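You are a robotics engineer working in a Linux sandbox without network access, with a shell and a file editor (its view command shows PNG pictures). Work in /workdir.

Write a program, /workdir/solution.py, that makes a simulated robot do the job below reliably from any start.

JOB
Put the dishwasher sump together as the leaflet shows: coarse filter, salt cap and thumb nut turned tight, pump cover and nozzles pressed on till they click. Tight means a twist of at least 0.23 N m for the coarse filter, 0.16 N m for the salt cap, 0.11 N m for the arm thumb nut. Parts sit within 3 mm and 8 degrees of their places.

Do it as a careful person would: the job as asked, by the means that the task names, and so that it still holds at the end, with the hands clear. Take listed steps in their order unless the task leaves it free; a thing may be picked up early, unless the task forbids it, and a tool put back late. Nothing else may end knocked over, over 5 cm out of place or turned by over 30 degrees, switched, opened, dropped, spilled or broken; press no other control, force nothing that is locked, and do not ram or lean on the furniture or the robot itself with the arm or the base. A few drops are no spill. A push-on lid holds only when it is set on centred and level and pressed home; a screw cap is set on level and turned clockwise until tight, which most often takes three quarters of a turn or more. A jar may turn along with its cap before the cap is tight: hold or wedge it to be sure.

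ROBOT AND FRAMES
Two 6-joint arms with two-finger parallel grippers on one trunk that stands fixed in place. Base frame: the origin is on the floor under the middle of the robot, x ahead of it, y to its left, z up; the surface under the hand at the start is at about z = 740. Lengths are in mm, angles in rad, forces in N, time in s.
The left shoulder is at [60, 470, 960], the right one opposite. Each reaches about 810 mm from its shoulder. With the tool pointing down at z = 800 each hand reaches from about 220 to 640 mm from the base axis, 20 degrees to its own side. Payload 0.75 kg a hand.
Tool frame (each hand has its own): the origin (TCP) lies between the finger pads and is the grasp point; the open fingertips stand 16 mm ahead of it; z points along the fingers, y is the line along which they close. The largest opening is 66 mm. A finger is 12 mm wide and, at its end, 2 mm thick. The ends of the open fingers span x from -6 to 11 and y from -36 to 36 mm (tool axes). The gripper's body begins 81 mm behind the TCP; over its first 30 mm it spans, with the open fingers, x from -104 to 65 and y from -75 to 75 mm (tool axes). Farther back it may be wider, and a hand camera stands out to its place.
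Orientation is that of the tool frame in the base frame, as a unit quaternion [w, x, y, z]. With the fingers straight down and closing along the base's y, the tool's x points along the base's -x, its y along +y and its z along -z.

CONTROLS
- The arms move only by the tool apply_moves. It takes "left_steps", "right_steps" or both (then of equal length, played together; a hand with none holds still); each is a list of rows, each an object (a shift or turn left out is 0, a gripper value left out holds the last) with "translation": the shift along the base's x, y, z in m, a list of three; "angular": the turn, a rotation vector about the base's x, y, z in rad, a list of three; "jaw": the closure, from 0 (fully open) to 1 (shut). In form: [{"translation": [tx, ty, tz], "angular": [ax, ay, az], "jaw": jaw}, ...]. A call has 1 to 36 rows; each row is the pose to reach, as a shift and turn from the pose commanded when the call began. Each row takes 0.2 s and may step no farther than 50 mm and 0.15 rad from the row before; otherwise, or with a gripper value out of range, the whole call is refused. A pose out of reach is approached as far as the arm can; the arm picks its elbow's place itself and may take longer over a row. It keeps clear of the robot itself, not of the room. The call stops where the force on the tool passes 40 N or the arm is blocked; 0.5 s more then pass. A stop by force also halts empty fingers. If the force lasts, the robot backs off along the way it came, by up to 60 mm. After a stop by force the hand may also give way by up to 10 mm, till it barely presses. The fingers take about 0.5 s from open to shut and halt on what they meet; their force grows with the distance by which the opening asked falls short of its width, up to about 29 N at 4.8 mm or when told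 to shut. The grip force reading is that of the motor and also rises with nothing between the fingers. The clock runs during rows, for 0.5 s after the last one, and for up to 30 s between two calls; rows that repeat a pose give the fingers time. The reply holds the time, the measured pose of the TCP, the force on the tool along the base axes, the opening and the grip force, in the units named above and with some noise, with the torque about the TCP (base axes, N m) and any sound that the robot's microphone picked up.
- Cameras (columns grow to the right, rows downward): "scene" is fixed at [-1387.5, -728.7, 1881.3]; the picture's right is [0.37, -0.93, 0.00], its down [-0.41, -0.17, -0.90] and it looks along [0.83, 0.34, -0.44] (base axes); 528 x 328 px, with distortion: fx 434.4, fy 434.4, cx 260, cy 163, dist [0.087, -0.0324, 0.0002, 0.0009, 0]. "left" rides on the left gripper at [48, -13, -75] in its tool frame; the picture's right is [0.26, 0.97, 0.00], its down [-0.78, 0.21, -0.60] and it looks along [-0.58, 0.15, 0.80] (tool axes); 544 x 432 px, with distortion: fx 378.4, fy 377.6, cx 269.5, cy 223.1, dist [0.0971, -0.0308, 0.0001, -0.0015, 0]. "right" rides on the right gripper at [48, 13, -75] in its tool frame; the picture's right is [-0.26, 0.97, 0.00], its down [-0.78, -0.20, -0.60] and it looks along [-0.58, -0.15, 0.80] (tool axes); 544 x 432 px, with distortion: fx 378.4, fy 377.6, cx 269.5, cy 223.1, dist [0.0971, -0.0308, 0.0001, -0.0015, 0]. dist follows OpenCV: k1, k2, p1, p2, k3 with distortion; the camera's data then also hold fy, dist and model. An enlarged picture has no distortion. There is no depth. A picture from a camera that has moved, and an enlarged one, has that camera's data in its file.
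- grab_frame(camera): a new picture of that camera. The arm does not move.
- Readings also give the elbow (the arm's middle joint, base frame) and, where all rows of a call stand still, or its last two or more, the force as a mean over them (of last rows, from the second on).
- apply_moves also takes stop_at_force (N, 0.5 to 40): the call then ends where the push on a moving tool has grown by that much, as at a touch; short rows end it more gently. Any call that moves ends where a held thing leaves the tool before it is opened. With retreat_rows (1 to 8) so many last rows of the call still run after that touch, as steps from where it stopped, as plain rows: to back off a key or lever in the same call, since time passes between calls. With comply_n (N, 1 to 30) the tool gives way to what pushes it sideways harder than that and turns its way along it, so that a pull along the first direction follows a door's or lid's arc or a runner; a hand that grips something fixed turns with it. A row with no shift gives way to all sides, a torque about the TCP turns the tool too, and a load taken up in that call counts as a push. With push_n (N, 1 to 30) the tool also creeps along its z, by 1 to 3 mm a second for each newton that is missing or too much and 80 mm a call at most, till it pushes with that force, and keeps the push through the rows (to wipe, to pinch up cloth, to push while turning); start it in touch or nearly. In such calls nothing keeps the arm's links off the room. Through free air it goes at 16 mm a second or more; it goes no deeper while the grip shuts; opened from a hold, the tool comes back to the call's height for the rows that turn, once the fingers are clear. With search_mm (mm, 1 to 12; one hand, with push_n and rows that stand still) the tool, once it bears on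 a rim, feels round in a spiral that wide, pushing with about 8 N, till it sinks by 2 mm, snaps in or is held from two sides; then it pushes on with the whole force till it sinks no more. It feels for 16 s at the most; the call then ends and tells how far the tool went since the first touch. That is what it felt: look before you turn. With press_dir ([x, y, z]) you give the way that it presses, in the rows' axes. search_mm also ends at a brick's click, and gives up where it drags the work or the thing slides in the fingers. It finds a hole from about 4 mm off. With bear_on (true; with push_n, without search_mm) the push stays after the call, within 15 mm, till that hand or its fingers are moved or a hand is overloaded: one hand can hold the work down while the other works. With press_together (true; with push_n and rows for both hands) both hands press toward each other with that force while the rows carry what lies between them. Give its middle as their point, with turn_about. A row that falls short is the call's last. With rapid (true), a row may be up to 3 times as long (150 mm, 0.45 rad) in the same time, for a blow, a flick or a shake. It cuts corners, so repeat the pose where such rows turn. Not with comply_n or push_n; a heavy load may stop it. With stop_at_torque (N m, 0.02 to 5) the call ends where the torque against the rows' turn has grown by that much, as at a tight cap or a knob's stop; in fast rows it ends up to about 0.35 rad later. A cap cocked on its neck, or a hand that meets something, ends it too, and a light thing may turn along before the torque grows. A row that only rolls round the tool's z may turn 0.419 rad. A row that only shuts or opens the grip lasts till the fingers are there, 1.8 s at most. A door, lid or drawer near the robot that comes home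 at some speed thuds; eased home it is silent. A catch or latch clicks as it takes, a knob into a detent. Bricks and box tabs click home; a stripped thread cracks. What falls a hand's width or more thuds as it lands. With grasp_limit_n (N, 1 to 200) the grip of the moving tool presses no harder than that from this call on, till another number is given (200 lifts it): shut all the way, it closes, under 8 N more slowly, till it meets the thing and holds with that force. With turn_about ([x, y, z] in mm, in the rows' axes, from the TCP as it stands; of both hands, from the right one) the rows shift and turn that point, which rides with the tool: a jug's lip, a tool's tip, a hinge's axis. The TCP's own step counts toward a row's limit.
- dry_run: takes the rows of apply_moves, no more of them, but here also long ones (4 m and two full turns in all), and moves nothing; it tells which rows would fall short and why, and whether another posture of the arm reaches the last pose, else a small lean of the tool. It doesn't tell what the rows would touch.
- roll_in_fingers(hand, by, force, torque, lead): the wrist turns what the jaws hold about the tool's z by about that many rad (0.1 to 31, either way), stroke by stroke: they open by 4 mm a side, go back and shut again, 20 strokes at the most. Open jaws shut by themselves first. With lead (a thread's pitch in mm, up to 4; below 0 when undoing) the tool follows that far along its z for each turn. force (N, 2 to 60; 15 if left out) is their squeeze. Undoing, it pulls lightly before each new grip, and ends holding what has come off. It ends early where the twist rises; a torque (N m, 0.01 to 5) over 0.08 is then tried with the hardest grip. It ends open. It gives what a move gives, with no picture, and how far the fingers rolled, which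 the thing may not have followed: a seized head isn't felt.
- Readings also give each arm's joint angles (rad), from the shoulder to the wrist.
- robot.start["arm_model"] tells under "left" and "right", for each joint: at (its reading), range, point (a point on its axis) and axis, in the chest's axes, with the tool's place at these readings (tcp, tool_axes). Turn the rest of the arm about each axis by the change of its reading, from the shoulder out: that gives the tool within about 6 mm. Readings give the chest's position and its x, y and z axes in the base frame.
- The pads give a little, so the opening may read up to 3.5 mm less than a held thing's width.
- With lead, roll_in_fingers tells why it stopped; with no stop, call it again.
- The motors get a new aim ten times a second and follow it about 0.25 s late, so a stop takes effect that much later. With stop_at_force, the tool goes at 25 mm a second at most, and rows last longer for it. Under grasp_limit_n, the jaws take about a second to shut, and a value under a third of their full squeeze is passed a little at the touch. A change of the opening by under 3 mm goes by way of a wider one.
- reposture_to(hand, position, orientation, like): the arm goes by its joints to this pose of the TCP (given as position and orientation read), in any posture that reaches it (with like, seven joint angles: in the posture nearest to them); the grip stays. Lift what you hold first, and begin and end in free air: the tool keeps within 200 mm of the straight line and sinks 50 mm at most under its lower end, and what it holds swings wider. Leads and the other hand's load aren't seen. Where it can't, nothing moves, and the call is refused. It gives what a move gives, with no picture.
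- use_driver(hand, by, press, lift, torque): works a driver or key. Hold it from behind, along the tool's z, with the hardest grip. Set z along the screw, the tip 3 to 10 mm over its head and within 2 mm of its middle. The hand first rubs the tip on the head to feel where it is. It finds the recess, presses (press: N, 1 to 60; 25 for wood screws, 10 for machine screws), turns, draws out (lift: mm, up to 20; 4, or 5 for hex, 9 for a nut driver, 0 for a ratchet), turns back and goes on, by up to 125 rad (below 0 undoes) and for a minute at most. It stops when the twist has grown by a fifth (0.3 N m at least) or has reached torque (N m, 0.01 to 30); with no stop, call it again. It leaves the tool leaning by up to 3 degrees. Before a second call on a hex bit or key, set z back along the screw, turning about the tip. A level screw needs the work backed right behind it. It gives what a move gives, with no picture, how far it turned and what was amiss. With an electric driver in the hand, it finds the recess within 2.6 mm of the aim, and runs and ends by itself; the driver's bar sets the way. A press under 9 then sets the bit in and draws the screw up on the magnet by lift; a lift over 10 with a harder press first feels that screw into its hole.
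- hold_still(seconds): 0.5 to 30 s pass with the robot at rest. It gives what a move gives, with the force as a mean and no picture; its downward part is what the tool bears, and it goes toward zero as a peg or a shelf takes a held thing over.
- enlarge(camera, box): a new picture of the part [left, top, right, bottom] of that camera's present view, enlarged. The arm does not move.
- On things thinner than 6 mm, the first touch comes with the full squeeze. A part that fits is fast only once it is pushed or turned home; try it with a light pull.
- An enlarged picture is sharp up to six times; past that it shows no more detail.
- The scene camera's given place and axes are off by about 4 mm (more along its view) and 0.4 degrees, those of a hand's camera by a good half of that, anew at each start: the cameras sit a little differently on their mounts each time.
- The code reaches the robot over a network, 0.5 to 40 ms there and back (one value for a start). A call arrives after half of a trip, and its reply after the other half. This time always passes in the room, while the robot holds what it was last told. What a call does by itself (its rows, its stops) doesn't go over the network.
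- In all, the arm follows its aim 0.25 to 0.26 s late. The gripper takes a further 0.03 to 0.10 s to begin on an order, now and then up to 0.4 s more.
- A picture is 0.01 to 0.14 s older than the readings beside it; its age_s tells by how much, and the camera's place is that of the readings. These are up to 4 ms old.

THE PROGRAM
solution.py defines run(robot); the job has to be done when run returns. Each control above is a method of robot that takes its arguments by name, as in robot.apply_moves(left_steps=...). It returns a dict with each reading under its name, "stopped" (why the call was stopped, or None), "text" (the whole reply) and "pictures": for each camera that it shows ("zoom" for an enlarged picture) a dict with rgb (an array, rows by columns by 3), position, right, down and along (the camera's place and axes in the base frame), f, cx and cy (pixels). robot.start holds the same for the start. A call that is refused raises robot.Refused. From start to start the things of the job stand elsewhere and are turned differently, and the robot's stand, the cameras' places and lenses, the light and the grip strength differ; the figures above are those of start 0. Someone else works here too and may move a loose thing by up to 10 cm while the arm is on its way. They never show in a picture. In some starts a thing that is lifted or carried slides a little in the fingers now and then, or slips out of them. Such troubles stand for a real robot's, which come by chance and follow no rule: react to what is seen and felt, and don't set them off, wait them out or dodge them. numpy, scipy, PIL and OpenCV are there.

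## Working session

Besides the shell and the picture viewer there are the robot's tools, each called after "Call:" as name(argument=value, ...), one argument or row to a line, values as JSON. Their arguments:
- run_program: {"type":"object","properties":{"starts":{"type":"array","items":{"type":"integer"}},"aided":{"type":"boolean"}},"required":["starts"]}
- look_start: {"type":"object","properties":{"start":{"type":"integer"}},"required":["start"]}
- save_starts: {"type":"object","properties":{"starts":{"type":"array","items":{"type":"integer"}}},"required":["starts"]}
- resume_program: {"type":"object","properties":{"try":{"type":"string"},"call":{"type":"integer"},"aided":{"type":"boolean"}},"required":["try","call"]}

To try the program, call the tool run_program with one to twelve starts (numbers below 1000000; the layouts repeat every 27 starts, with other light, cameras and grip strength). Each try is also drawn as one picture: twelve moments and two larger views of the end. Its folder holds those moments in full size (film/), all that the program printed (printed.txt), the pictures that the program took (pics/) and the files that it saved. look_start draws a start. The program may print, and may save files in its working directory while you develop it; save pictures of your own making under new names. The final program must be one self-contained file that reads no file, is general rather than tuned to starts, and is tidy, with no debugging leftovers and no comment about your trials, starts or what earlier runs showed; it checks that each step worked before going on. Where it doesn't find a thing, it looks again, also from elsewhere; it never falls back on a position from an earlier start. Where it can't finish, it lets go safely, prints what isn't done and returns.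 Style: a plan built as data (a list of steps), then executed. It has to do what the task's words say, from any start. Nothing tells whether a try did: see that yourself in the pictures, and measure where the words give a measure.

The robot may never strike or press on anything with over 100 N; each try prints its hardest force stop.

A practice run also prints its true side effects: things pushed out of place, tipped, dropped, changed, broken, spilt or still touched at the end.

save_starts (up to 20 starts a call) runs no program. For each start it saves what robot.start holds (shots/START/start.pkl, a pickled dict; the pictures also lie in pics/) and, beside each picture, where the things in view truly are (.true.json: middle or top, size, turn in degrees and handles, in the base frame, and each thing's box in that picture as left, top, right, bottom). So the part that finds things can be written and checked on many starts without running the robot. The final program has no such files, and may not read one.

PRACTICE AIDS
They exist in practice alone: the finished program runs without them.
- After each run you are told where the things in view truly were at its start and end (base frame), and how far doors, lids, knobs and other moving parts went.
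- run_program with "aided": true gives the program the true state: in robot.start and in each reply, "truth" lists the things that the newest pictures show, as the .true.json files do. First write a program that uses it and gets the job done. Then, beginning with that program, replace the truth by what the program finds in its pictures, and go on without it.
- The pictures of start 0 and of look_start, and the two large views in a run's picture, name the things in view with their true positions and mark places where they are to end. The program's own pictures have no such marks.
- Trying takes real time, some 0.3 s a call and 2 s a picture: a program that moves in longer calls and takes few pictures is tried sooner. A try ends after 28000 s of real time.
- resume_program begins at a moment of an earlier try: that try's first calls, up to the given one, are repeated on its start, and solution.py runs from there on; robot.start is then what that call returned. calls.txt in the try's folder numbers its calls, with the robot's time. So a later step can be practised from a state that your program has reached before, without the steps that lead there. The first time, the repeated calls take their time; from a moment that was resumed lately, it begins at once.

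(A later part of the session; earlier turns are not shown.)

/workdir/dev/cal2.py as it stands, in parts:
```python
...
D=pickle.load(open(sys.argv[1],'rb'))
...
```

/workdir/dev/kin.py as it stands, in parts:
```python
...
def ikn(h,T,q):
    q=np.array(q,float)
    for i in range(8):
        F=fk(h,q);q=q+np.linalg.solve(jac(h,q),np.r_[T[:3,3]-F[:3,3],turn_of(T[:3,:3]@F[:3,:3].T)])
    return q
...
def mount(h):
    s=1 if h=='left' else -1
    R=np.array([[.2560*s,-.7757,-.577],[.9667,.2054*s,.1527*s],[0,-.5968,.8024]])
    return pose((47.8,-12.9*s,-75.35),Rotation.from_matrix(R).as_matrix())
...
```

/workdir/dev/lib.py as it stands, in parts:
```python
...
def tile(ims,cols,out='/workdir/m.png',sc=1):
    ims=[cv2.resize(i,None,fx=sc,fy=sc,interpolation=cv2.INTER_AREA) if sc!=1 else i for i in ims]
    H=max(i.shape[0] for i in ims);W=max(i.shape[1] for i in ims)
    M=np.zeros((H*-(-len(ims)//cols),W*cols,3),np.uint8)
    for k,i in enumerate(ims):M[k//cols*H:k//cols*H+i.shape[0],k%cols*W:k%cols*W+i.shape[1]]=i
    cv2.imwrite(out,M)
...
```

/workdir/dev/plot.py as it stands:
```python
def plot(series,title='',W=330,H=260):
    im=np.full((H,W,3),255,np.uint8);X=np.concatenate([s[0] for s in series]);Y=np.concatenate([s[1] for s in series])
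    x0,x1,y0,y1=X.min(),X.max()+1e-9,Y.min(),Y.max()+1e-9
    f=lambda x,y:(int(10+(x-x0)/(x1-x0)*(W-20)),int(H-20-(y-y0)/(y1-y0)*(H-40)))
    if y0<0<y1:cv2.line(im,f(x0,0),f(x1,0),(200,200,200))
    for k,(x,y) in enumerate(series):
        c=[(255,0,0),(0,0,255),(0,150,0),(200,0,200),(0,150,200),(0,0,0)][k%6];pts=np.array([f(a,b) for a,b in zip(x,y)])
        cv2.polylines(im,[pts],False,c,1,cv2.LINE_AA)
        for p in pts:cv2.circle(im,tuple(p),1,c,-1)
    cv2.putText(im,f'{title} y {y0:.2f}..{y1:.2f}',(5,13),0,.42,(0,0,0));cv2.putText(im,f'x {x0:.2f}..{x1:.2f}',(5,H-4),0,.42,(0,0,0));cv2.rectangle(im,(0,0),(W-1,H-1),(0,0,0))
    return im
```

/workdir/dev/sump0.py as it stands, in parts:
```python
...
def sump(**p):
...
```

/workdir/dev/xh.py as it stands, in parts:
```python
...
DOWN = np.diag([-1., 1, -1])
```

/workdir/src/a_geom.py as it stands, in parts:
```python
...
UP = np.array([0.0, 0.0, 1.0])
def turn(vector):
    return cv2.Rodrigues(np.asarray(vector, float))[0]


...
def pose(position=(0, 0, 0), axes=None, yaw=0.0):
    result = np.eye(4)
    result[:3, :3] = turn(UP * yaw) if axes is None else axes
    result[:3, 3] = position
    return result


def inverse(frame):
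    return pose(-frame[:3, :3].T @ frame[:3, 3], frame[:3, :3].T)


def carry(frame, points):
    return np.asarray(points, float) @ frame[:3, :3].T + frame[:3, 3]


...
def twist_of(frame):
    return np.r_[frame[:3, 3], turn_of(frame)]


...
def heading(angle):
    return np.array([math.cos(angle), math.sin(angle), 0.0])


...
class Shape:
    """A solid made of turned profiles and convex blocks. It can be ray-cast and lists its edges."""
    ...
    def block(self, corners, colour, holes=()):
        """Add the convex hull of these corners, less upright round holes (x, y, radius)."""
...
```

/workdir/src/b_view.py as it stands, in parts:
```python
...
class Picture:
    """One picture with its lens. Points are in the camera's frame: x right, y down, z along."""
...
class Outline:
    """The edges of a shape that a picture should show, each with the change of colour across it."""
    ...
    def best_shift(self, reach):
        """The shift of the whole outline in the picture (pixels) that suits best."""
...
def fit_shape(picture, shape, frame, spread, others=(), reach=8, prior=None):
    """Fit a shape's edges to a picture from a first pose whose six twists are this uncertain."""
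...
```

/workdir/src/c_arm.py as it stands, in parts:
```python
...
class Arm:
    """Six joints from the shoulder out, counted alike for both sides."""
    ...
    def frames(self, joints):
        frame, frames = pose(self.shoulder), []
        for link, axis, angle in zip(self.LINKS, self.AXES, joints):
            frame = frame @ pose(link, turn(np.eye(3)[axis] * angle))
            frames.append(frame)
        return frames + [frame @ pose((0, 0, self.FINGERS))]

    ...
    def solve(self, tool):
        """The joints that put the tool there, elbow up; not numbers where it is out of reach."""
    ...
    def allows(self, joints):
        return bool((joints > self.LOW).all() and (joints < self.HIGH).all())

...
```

View /workdir/m.png

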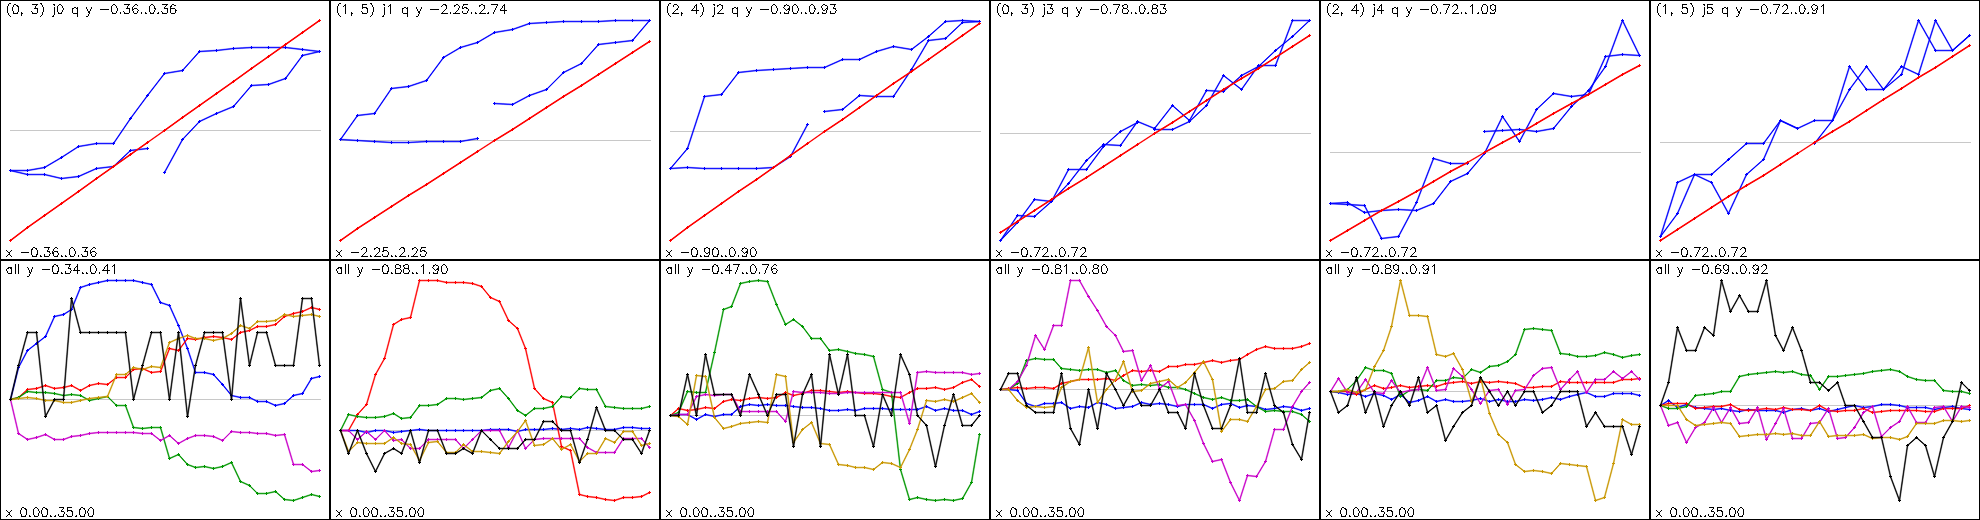

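```bash
cd /workdir && cat > dev/a4.py <<'E'
exec(open('/workdir/dev/kin.py').read())
par=pickle.load(open('dev/par1.pkl','rb'));sh=sump(**par);D={}
for s in(2,22):
    L=pickle.load(open(f'runs/011_start{s}/log.pkl','rb'))
    su=[t for t in L[0][2]['truth'] if t['name']=='dishwasher sump'][0];W=pose((*su['centre'][:2],740),yaw=np.radians(su['yaw']));rec=[]
    for i,(n,k,o) in enumerate(L):
        if n!='grab_frame':continue
        h=o['side'];d=o['pictures'][h];p=Picture(d);last=L[i-1][2]
        st=L[0][2];M=inverse(pose(np.array(st['arm_model'][h]['tcp'])+(0,0,960),Rotation.from_matrix(np.array(st['arm_model'][h]['tool_axes']).T).as_matrix()))@Picture(st['pictures'][h]).read
        q=ikn(h,p.read@inverse(mount(h)),o['q']);F=inverse(p.read)@W;fg=[(fingers:=Shape().block([(x,sg*y,z) for x,y,z in [(-2,33,16),(9,33,16),(-2,35,16),(9,35,16),(-22,38,-42),(25,38,-42),(-22,61,-42),(25,61,-42)]],(45,45,45)),inverse(mount(h))) for sg in(-1,1)]
        best=None
        for roll in(0,-.05,.05):
            G=pose(axes=turn([0,0,roll]))@F;sft=Outline(p,sh,G,fg).best_shift(48);G=pose(axes=turn([-sft[1]/378,sft[0]/378,0]))@G
            f=fit_shape(p,sh,G,[20,20,20,.1,.1,.1],fg,reach=14);f=fit_shape(p,sh,f.frame,[20,20,20,.1,.1,.1],fg,reach=5)
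            if best is None or f.share>best.share:best=f
            if f.share>.68:break
        rec.append(dict(h=h,q=q,F=best.frame,Wt=best.weight,share=best.share,last=last,dir=last['way'],data=d,k=o['k'],qr=o['q']))
    print(s,np.round([r['share'] for r in rec],2),twist_of(inverse(mount(h))@M))
    D[s]=(W,rec)
pickle.dump(D,open('dev/cal3.pkl','wb'))
E
time python3 dev/a4.py; python3 dev/cal2.py dev/cal3.pkl v gv sv hv bv gbv ghv gh2v
```

```text
2 [0.75 0.72 0.73 0.84 0.79 0.81 0.76 0.83 0.8  0.78 0.78 0.73 0.79 0.79 0.79 0.78 0.76 0.86 0.78 0.84 0.84 0.73 0.73 0.79 0.79 0.8  0.79 0.75 0.85 0.74 0.77 0.8  0.78 0.78 0.78 0.8  0.82 0.74 0.82
 0.83 0.79 0.85 0.81 0.79 0.77 0.76 0.79 0.83 0.83 0.79 0.8  0.75 0.77 0.83 0.76 0.82 0.83 0.81 0.78 0.75] [0.01 0.03 0.   0.   0.   0.  ]
22 [0.7  0.73 0.67 0.81 0.72 0.75 0.77 0.74 0.77 0.71 0.78 0.75 0.73 0.75 0.76 0.74 0.66 0.69 0.84 0.72 0.83 0.69 0.69 0.84 0.75 0.73 0.72 0.77 0.78 0.69 0.78 0.69 0.76 0.78 0.78 0.8  0.78 0.82 0.72
 0.83 0.79 0.79 0.81 0.79 0.75 0.79 0.82 0.79 0.68 0.8  0.81 0.73 0.74 0.67 0.78 0.81 0.84 0.78 0.79 0.77] [ 0.04 -0.03  0.05  0.    0.    0.  ]
v 2 cost 107 rms [0.17 0.15 0.16] [0.09 0.06 0.05] max [1.   1.11 1.09] W [-1.09 -0.77 -0.04  0.16 -0.04  0.18]
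    mt [-0.15 -1.69 -1.02] [ 0.11 -0.01 -0.02] off [ 0.52 -0.28  0.2  -0.82  0.61 -0.96] []
    mt [-0.18  0.99 -1.4 ] [ 0.18 -0.08 -0.09] off [-0.63 -0.58  0.68  1.72 -0.5  -4.32] []
gv 2 cost 103 rms [0.18 0.16 0.16] [0.09 0.06 0.05] max [1.03 1.08 1.07] W [-0.86 -0.76 -0.01  0.15 -0.05  0.18]
    mt [-0.12 -1.38 -1.31] [ 0.12 -0.02 -0.02] off [ 0.51 -0.59  0.68 -0.83  0.61 -0.98] [-1.5   1.33 -1.69 -0.71 -0.3 ]
    mt [-0.24  1.25 -1.78] [ 0.17 -0.07 -0.09] off [-0.64 -0.79  1.03  1.72 -0.51 -4.33] [-0.74  0.77 -1.06 -0.67 -0.46]
sv 2 cost 101 rms [0.18 0.16 0.17] [0.09 0.07 0.05] max [0.93 1.23 1.05] W [-0.59 -0.72 -0.02  0.16 -0.04  0.13]
    mt [-0.13 -1.06 -2.05] [ 0.12 -0.01 -0.02] off [ 0.49 -0.01 -0.06 -0.83  0.62 -0.96] [-0.13  0.05  0.1   0.09  0.07 -0.  ]
    mt [-0.25  0.99 -1.44] [ 0.17 -0.06 -0.08] off [-0.65 -0.66  0.84  1.7  -0.57 -4.3 ] [ 0.01 -0.03 -0.06  0.02  0.03 -0.  ]
hv 2 cost 99 rms [0.19 0.18 0.18] [0.09 0.06 0.04] max [0.95 1.22 1.04] W [-0.61 -0.75 -0.02  0.15 -0.05  0.14]
    mt [-0.12 -1.12 -1.89] [ 0.12 -0.02 -0.02] off [ 0.59 -0.21  0.08 -0.87  0.56 -0.97] [ 0.01 -0.14  0.13  0.1  -0.04 -0.14  0.1   0.05  0.08 -0.04  0.01 -0.01]
    mt [-0.27  0.99 -1.46] [ 0.17 -0.06 -0.08] off [-0.77 -0.65  0.82  1.64 -0.57 -4.32] [ 0.1   0.08 -0.02  0.   -0.03  0.05 -0.    0.07  0.01 -0.03 -0.02  0.02]
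bv 2 cost 102 rms [0.13 0.16 0.2 ] [0.09 0.06 0.05] max [1.03 1.17 1.07] W [-1.06 -0.76 -0.04  0.16 -0.04  0.17]
    mt [-0.13 -1.68 -1.05] [ 0.11 -0.01 -0.02] off [ 0.52 -0.27  0.2  -0.82  0.6  -0.96] [-0.   -0.01 -0.01  0.01 -0.   -0.01]
    mt [-0.19  0.95 -1.36] [ 0.18 -0.08 -0.09] off [-0.63 -0.59  0.7   1.72 -0.51 -4.31] [-0.   -0.01 -0.01 -0.   -0.   -0.01]
gbv 2 cost 97 rms [0.14 0.15 0.18] [0.09 0.07 0.05] max [1.07 1.12 1.05] W [-0.85 -0.75 -0.01  0.15 -0.05  0.18]
    mt [-0.1  -1.38 -1.35] [ 0.12 -0.02 -0.02] off [ 0.51 -0.6   0.67 -0.82  0.61 -0.98] [-1.57  1.4  -1.67 -0.64 -0.47 -0.   -0.01 -0.01  0.01 -0.   -0.  ]
    mt [-0.25  1.22 -1.74] [ 0.17 -0.07 -0.09] off [-0.64 -0.85  1.11  1.72 -0.53 -4.33] [-0.86  0.9  -1.27 -0.72 -0.22 -0.   -0.01 -0.01 -0.01 -0.   -0.01]
ghv 2 cost 96 rms [0.18 0.17 0.17] [0.08 0.07 0.04] max [0.96 1.19 1.02] W [-0.58 -0.75 -0.01  0.15 -0.05  0.15]
    mt [-0.12 -1.01 -2.07] [ 0.13 -0.02 -0.02] off [ 0.57 -0.34  0.35 -0.87  0.57 -0.97] [-0.97  0.99 -0.89 -0.87 -0.79 -0.02 -0.14 -0.03  0.01 -0.06 -0.06  0.03  0.04  0.03  0.03  0.01 -0.02]
    mt [-0.29  1.02 -1.45] [ 0.17 -0.06 -0.08] off [-0.77 -0.81  1.16  1.63 -0.49 -4.33] [-0.93  0.74 -1.09 -0.22 -0.61  0.11  0.05 -0.03 -0.03 -0.04  0.08 -0.01  0.09 -0.07  0.04 -0.01  0.02]
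gh2v 2 cost 92 rms [0.19 0.14 0.16] [0.08 0.07 0.04] max [0.95 1.19 1.02] W [-0.55 -0.73 -0.01  0.15 -0.05  0.15]
    mt [-0.15 -0.91 -2.23] [ 0.13 -0.01 -0.02] off [ 0.52 -0.51  0.55 -0.83  0.58 -0.97] [-0.63  1.31 -1.57 -0.52 -0.47  0.08  0.1  -0.02 -0.02 -0.04 -0.11  0.17 -0.02  0.09 -0.14  0.01 -0.02  0.05 -0.15 -0.07  0.09  0.02  0.03 -0.06  0.02  0.06  0.08  0.02 -0.03]
    mt [-0.3   0.99 -1.42] [ 0.17 -0.06 -0.08] off [-0.69 -0.65  1.1   1.62 -0.51 -4.33] [-1.69  0.64 -0.9   0.99 -0.82  0.02 -0.03 -0.06  0.01 -0.05  0.1  -0.2   0.03 -0.03  0.1  -0.01  0.02  0.05 -0.01  0.09 -0.1  -0.01 -0.01  0.16  0.06 -0.03  0.01 -0.   -0.01]
v 22 cost 188 rms [0.2  0.16 0.18] [0.06 0.09 0.04] max [1.25 4.87 5.56] W [-0.92 -0.53 -0.05  0.04 -0.11  0.04]
    mt [1.85 0.87 2.05] [-0.1  -0.02 -0.03] off [-0.28 -0.05  0.1   1.2   0.24  0.39] []
    mt [-0.92 -1.34  0.63] [0.15 0.06 0.05] off [-0.25  0.14 -0.43  0.86  0.71  0.25] []
gv 22 cost 175 rms [0.21 0.16 0.19] [0.06 0.08 0.05] max [1.09 4.89 5.62] W [-0.87 -0.46 -0.04  0.03 -0.11  0.05]
    mt [1.89 1.38 1.47] [-0.07 -0.03 -0.04] off [-0.28 -0.62  0.61  1.2   0.24  0.39] [-2.21  2.12 -1.8  -1.21 -0.77]
    mt [-0.93 -1.41  0.71] [0.14 0.05 0.05] off [-0.26  0.19 -0.53  0.86  0.73  0.24] [ 0.03 -0.1   0.27  0.27 -0.11]
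sv 22 cost 178 rms [0.21 0.18 0.18] [0.06 0.09 0.05] max [1.07 4.81 5.44] W [-0.58 -0.5  -0.04  0.03 -0.11  0.02]
    mt [1.86 1.56 1.08] [-0.08 -0.02 -0.03] off [-0.3   0.19 -0.12  1.2   0.24  0.39] [-0.08  0.06  0.1   0.14  0.06  0.  ]
    mt [-0.94 -1.47  0.77] [0.14 0.06 0.05] off [-0.27  0.08 -0.35  0.86  0.7   0.25] [ 0.01 -0.08 -0.08 -0.04 -0.02  0.  ]
hv 22 cost 176 rms [0.17 0.19 0.17] [0.06 0.09 0.05] max [1.1  4.84 5.43] W [-0.59 -0.52 -0.03  0.03 -0.1   0.01]
    mt [1.85 1.57 1.1 ] [-0.08 -0.02 -0.03] off [-0.38  0.27 -0.19  1.27  0.08  0.4 ] [-0.11 -0.    0.02 -0.11  0.11 -0.08  0.15 -0.07  0.19  0.01  0.02 -0.  ]
    mt [-0.92 -1.52  0.88] [0.14 0.06 0.05] off [-0.13  0.04 -0.3   0.87  0.62  0.26] [-0.07 -0.13 -0.05  0.05 -0.07  0.04 -0.04 -0.01  0.08  0.04  0.   -0.01]
bv 22 cost 183 rms [0.15 0.16 0.16] [0.06 0.09 0.05] max [1.18 4.88 5.48] W [-0.79 -0.53 -0.05  0.04 -0.11  0.03]
    mt [1.85 0.83 2.1 ] [-0.1  -0.02 -0.03] off [-0.29 -0.04  0.07  1.2   0.25  0.4 ] [-0.   -0.    0.    0.   -0.01  0.01]
    mt [-0.93 -1.35  0.67] [0.15 0.06 0.05] off [-0.26  0.12 -0.4   0.86  0.7   0.26] [-0.   -0.02 -0.02 -0.01 -0.    0.  ]
gbv 22 cost 169 rms [0.16 0.16 0.18] [0.05 0.08 0.05] max [0.94 4.85 5.57] W [-0.78 -0.51 -0.04  0.03 -0.11  0.04]
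    mt [1.86 1.41 1.46] [-0.07 -0.03 -0.04] off [-0.28 -0.64  0.67  1.2   0.26  0.39] [-2.26  2.19 -2.   -1.37 -1.26 -0.    0.    0.   -0.   -0.01  0.01]
    mt [-0.94 -1.42  0.74] [0.14 0.06 0.05] off [-0.26  0.25 -0.61  0.87  0.72  0.24] [ 0.25 -0.35  0.61  0.29 -0.4  -0.   -0.02 -0.02 -0.01 -0.    0.01]
ghv 22 cost 169 rms [0.19 0.15 0.19] [0.06 0.09 0.05] max [0.97 4.8  5.56] W [-0.59 -0.53 -0.04  0.03 -0.11  0.01]
    mt [1.88 1.69 0.92] [-0.07 -0.02 -0.03] off [-0.35 -0.3   0.44  1.26  0.11  0.41] [-2.25  2.04 -1.78 -0.35 -1.01 -0.1  -0.02 -0.05 -0.13  0.04  0.    0.12 -0.06  0.11  0.08  0.02 -0.  ]
    mt [-0.91 -1.52  0.88] [0.15 0.06 0.05] off [-0.17  0.03 -0.45  0.88  0.49  0.26] [ 0.34 -0.22  0.56  0.27  0.96 -0.06 -0.08 -0.01  0.1  -0.08 -0.01 -0.03 -0.01  0.22 -0.02  0.   -0.01]
gh2v 22 cost 166 rms [0.19 0.15 0.17] [0.06 0.09 0.04] max [0.97 4.81 5.55] W [-0.55 -0.51 -0.03  0.04 -0.1   0.  ]
    mt [1.88 1.78 0.79] [-0.07 -0.02 -0.03] off [-0.29 -0.26  0.36  1.18  0.19  0.42] [-2.51  1.98 -1.61  0.2  -1.16  0.06  0.05 -0.09  0.03  0.11 -0.14  0.11  0.05  0.11 -0.2   0.02  0.    0.01 -0.09  0.01 -0.11  0.05  0.06  0.04 -0.03  0.12  0.08  0.01 -0.02]
    mt [-0.9  -1.54  0.9 ] [0.15 0.06 0.05] off [-0.22  0.13 -0.57  0.85  0.59  0.27] [ 0.44 -0.4   0.88  0.63  0.93 -0.04  0.    0.02 -0.01 -0.14  0.17 -0.01  0.01  0.05 -0.03  0.01 -0.01 -0.03 -0.03  0.02  0.04 -0.07 -0.08  0.   -0.    0.01 -0.07 -0.01 -0.01]
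real	0m20.392s
user	0m20.163s
sys	0m1.446s
```

```bash
cd /workdir && cat > dev/a5.py <<'E'
exec(open('/workdir/dev/lib.py').read())
L=pickle.load(open('runs/010_start0/log.pkl','rb'))
ims=[np.ascontiguousarray(L[i-1]['pictures']['right']['rgb'][:,:,::-1]) for i,o in enumerate(L) if isinstance(o.get('P'),str)]
tile(ims,4,sc=.9)
st=pickle.load(open('shots/0/start.pkl','rb'));A={h:Arm(h,st) for h in('left','right')};DOWN=np.diag([-1.,1,-1])
def need(h,p):
    az=math.atan2(p[1]-A[h].shoulder[1],p[0]-60)
    for t in range(0,80,2):
        if A[h].allows(A[h].solve(pose(p,turn(UP*az)@turn([0,-np.radians(t),0])@DOWN))):return t
    return 99
def truth(s):
    th={}
    for c in ['scene','left','right']:
        for t in json.load(open(f'shots/{s}/pics/000_{c}.true.json'))['things']:th[(t['name'],tuple(t['centre']))]=t
    return list(th.values())
if __name__=='__main__':
  for s in range(27):
    th=truth(s);su=[t for t in th if t['name']=='dishwasher sump'][0];W=pose((*su['centre'][:2],740),yaw=np.radians(su['yaw']))
    out=''
    for n,p in(('filt',(-68,-8,65)),('pump',(10,-44,75)),('salt',(86,-32,75)),('spin',(10,34,105))):
        out+=f" {n} {need('left',carry(W,p)):2d}/{need('right',carry(W,p)):2d}"
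    far=[(t['name'].split()[-1],min(need(h,np.r_[t['centre'][:2],t['foot_top_z'][1]+4]) for h in A)) for t in th if t['name']!='dishwasher sump']
    print(f"{s:2d}",su['centre'][:2],su['yaw'],out,[f for f in far if f[1]>0])
E
python3 dev/a5.py
```

```text
 0 [525.0, 35.0] -90.0  filt  0/44 pump  4/16 salt 24/ 2 spin 22/32 [('impeller', 52), ('filter', 8)]
 1 [519.0, -60.0] -84.0  filt 12/16 pump 26/ 0 salt 99/ 0 spin 40/12 [('screen', 6)]
 2 [521.0, -18.0] -91.0  filt  6/28 pump 16/ 4 salt 36/ 0 spin 32/20 [('impeller', 48), ('filter', 8)]
 3 [565.0, 51.0] -101.0  filt  6/99 pump  8/28 salt 24/12 spin 28/44 [('filter', 28)]
 4 [523.0, 4.0] -98.0  filt  4/36 pump 10/10 salt 28/ 0 spin 28/24 []
 5 [526.0, 72.0] -174.0  filt 18/99 pump  0/46 salt  0/24 spin 12/26 [('cover', 20)]
 6 [545.0, 102.0] -99.0  filt  0/99 pump  0/38 salt 10/18 spin 14/56 [('filter', 6)]
 7 [532.0, 83.0] -96.0  filt  0/99 pump  0/30 salt 12/12 spin 14/44 [('filter', 20), ('nozzle', 10)]
 8 [522.0, -43.0] -89.0  filt 10/22 pump 22/ 0 salt 46/ 0 spin 38/16 [('screen', 12), ('ring', 4), ('nozzle', 34)]
 9 [525.0, 85.0] -90.0  filt  0/99 pump  0/28 salt 12/12 spin 12/44 [('filter', 6), ('nozzle', 8)]
10 [525.0, -165.0] -90.0  filt 42/ 0 pump 99/ 0 salt 99/ 0 spin 99/ 0 [('screen', 20)]
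11 [532.0, 77.0] -95.0  filt  0/99 pump  0/28 salt 14/10 spin 16/44 [('cap', 30), ('nozzle', 6)]
12 [575.0, 85.0] -90.0  filt  0/99 pump  6/38 salt 22/22 spin 24/99 [('screen', 2), ('impeller', 6), ('filter', 18), ('nozzle', 26)]
13 [565.0, 8.0] -96.0  filt 12/50 pump 18/18 salt 36/ 4 spin 38/34 []
14 [535.0, -95.0] -55.0  filt 22/ 2 pump 50/ 0 salt 99/ 0 spin 50/14 [('screen', 8), ('impeller', 4)]
15 [507.0, -77.0] -92.0  filt 16/12 pump 26/ 0 salt 56/ 0 spin 44/ 6 [('arm', 32), ('filter', 8)]
16 [612.0, -102.0] 96.0  filt 99/12 pump 99/34 salt 54/44 spin 60/14 [('screen', 28), ('filter', 18), ('nozzle', 4), ('nozzle', 4)]
17 [554.0, 114.0] -88.0  filt  0/99 pump  0/42 salt 14/24 spin 14/99 [('cover', 46)]
18 [537.0, -46.0] 79.0  filt 56/ 0 pump 44/22 salt 26/40 spin 22/10 [('filter', 42), ('cover', 14)]
19 [507.0, 160.0] -90.0  filt  0/99 pump  0/48 salt  0/26 spin  0/99 [('impeller', 22), ('filter', 38), ('nozzle', 4)]
20 [636.0, -64.0] -93.0  filt 46/50 pump 99/20 salt 99/10 spin 99/40 [('screen', 26), ('impeller', 30), ('ring', 22), ('filter', 10)]
21 [540.0, -80.0] -88.0  filt 22/16 pump 34/ 0 salt 99/ 0 spin 56/14 [('cover', 14)]
22 [525.0, -65.0] -90.0  filt 16/18 pump 28/ 0 salt 99/ 0 spin 44/12 [('screen', 4), ('impeller', 14), ('filter', 4), ('nozzle', 34)]
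23 [550.0, 32.0] -85.0  filt  2/50 pump 12/18 salt 32/ 8 spin 28/38 [('cover', 22)]
24 [544.0, 45.0] -96.0  filt  2/99 pump  6/22 salt 22/ 6 spin 24/38 [('impeller', 22), ('cover', 2)]
25 [510.0, -9.0] -79.0  filt  0/24 pump 14/ 2 salt 36/ 0 spin 26/22 [('nozzle', 30), ('nozzle', 48), ('nozzle', 42)]
26 [548.0, 56.0] -90.0  filt  0/99 pump  6/24 salt 24/10 spin 22/42 [('filter', 18)]
```

View /workdir/m.png

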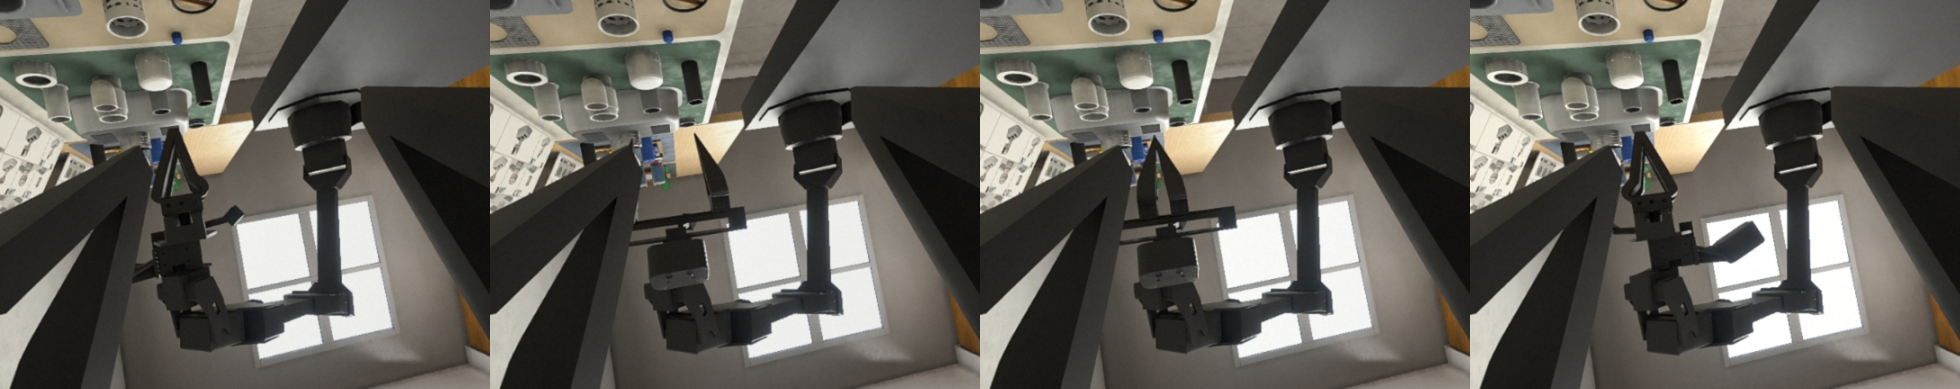

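```bash
cd /workdir && cat > dev/a6.py <<'E'
exec(open('/workdir/dev/lib.py').read());exec(open('/workdir/dev/plot.py').read())
R=[]
for s in(2,22):
    L=pickle.load(open(f'runs/011_start{s}/log.pkl','rb'));A={h:Arm(h,L[0][2]) for h in('left','right')}
    for n,k,o in L:
        if 'way' in o:
            a=A[o['side']];F=a.frames(o['q']);hd=heading(o['q'][0]);c=carry(F[5],(0,0,-20))
            R.append((s,o['side'],o['q']-o['q0'],o['aim']-o['q'],(c-a.shoulder)@hd/1000,(c-F[2][:3,3])@hd/1000,o['q']))
ims=[]
for j in range(6):
  for w in(1,-1):
    S=[r for r in R if r[2][j]*w>.01 and (r[6][2]>.7 or j in(0,3,5))];y=np.degrees([r[3][j] for r in S]);x=np.array([r[4 if j!=2 else 5] for r in S])
    c=np.polyfit(x,y,1);print(j,w,len(S),'mean',y.mean().round(3),'sd',y.std().round(3),'fit',c,'res',(y-np.polyval(c,x)).std().round(3),[np.mean([v for v,r in zip(y-np.polyval(c,x),S) if r[:2]==g]).round(2) for g in((2,'left'),(2,'right'),(22,'left'),(22,'right'))],x.min().round(2),x.max().round(2))
Z=pickle.load(open('dev/zooms.pkl','rb'));print({k:v for k,v in Z[3][4].items() if k!='rgb'},{k:v for k,v in Z[3][5].items() if k!='rgb'})
E
python3 dev/a6.py
```

```text
0 1 59 mean 0.131 sd 0.089 fit [-0.49  0.39] res 0.083 [np.float64(0.01), np.float64(-0.03), np.float64(-0.04), np.float64(0.05)] 0.28 0.6
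0 -1 56 mean -0.163 sd 0.082 fit [-0.19 -0.07] res 0.081 [np.float64(-0.01), np.float64(0.03), np.float64(-0.03), np.float64(0.01)] 0.27 0.59
1 1 43 mean -0.381 sd 0.201 fit [-0.99  0.16] res 0.2 [np.float64(-0.05), np.float64(0.1), np.float64(0.0), np.float64(-0.01)] 0.48 0.59
1 -1 56 mean -2.472 sd 0.355 fit [-4.34 -0.37] res 0.19 [np.float64(0.08), np.float64(0.05), np.float64(0.1), np.float64(-0.25)] 0.27 0.57
2 1 65 mean -0.006 sd 0.279 fit [ 0.07 -0.03] res 0.279 [np.float64(-0.2), np.float64(-0.14), np.float64(0.14), np.float64(0.2)] 0.29 0.35
2 -1 56 mean -0.774 sd 0.359 fit [-1.74 -0.22] res 0.358 [np.float64(0.06), np.float64(-0.1), np.float64(-0.12), np.float64(0.1)] 0.3 0.35
3 1 59 mean 0.217 sd 0.218 fit [0.3  0.07] res 0.217 [np.float64(-0.05), np.float64(0.08), np.float64(-0.02), np.float64(0.03)] 0.28 0.59
3 -1 68 mean -0.173 sd 0.206 fit [ 0.25 -0.31] res 0.206 [np.float64(-0.07), np.float64(-0.03), np.float64(0.04), np.float64(0.04)] 0.43 0.6
4 1 51 mean 0.147 sd 0.265 fit [-0.64  0.48] res 0.261 [np.float64(0.07), np.float64(0.0), np.float64(0.06), np.float64(-0.12)] 0.27 0.59
4 -1 62 mean -0.2 sd 0.262 fit [ 2.27 -1.36] res 0.234 [np.float64(0.08), np.float64(0.06), np.float64(-0.1), np.float64(-0.06)] 0.28 0.59
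5 1 84 mean 0.146 sd 0.194 fit [-0.49  0.4 ] res 0.192 [np.float64(-0.01), np.float64(0.01), np.float64(-0.05), np.float64(0.05)] 0.28 0.6
5 -1 35 mean -0.229 sd 0.171 fit [-0.8   0.19] res 0.16 [np.float64(-0.06), np.float64(0.04), np.float64(-0.03), np.float64(0.05)] 0.27 0.6
{'position': array([406. , 460.2, 934.3]), 'right': array([ 0.98, -0.07, -0.17]), 'down': array([ 0.13, -0.37,  0.92]), 'along': array([-0.13, -0.93, -0.35]), 'f': 1547.6, 'cx': 42.9, 'cy': 421.5, 'age_s': 0.036} {'position': array([406. , 460.2, 934.2]), 'right': array([ 0.98, -0.07, -0.17]), 'down': array([ 0.13, -0.37,  0.92]), 'along': array([-0.13, -0.93, -0.35]), 'f': 378.4, 'cx': 269.5, 'cy': 223.1, 'fy': 377.6, 'dist': array([ 0.1 , -0.03,  0.  , -0.  ,  0.  ]), 'model': 'radial', 'age_s': 0.04}
```

```bash
cd /workdir && python3 -c "
import cv2,numpy as np
a=[cv2.resize(cv2.imread(f'start0/pics/000_{c}.png'),None,fx=1.7,fy=1.7,interpolation=cv2.INTER_CUBIC) for c in('left','right')]
cv2.imwrite('m.png',np.hstack(a))"; ls runs/00[3-5]*/pics | head -60
```

```text
runs/003_start0/pics:
000_left.json
000_left.png
000_right.json
000_right.png
000_scene.json
000_scene.png
002_left.json
002_left.png
003_zoom.json
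003_zoom.png
004_zoom.json
004_zoom.png
005_zoom.json
005_zoom.png
006_zoom.json
006_zoom.png
007_zoom.json
007_zoom.png

runs/004_start0/pics:
000_left.json
000_left.png
000_right.json
000_right.png
000_scene.json
000_scene.png
003_left.json
003_left.png
004_zoom.json
004_zoom.png
005_zoom.json
005_zoom.png
006_zoom.json
006_zoom.png
007_zoom.json
007_zoom.png
008_zoom.json
008_zoom.png
011_left.json
011_left.png
012_zoom.json
012_zoom.png
013_zoom.json
013_zoom.png
014_zoom.json
014_zoom.png
015_zoom.json
015_zoom.png
016_zoom.json
016_zoom.png

runs/005_start5/pics:
000_left.json
000_left.png
000_right.json
000_right.png
000_scene.json
000_scene.png
```

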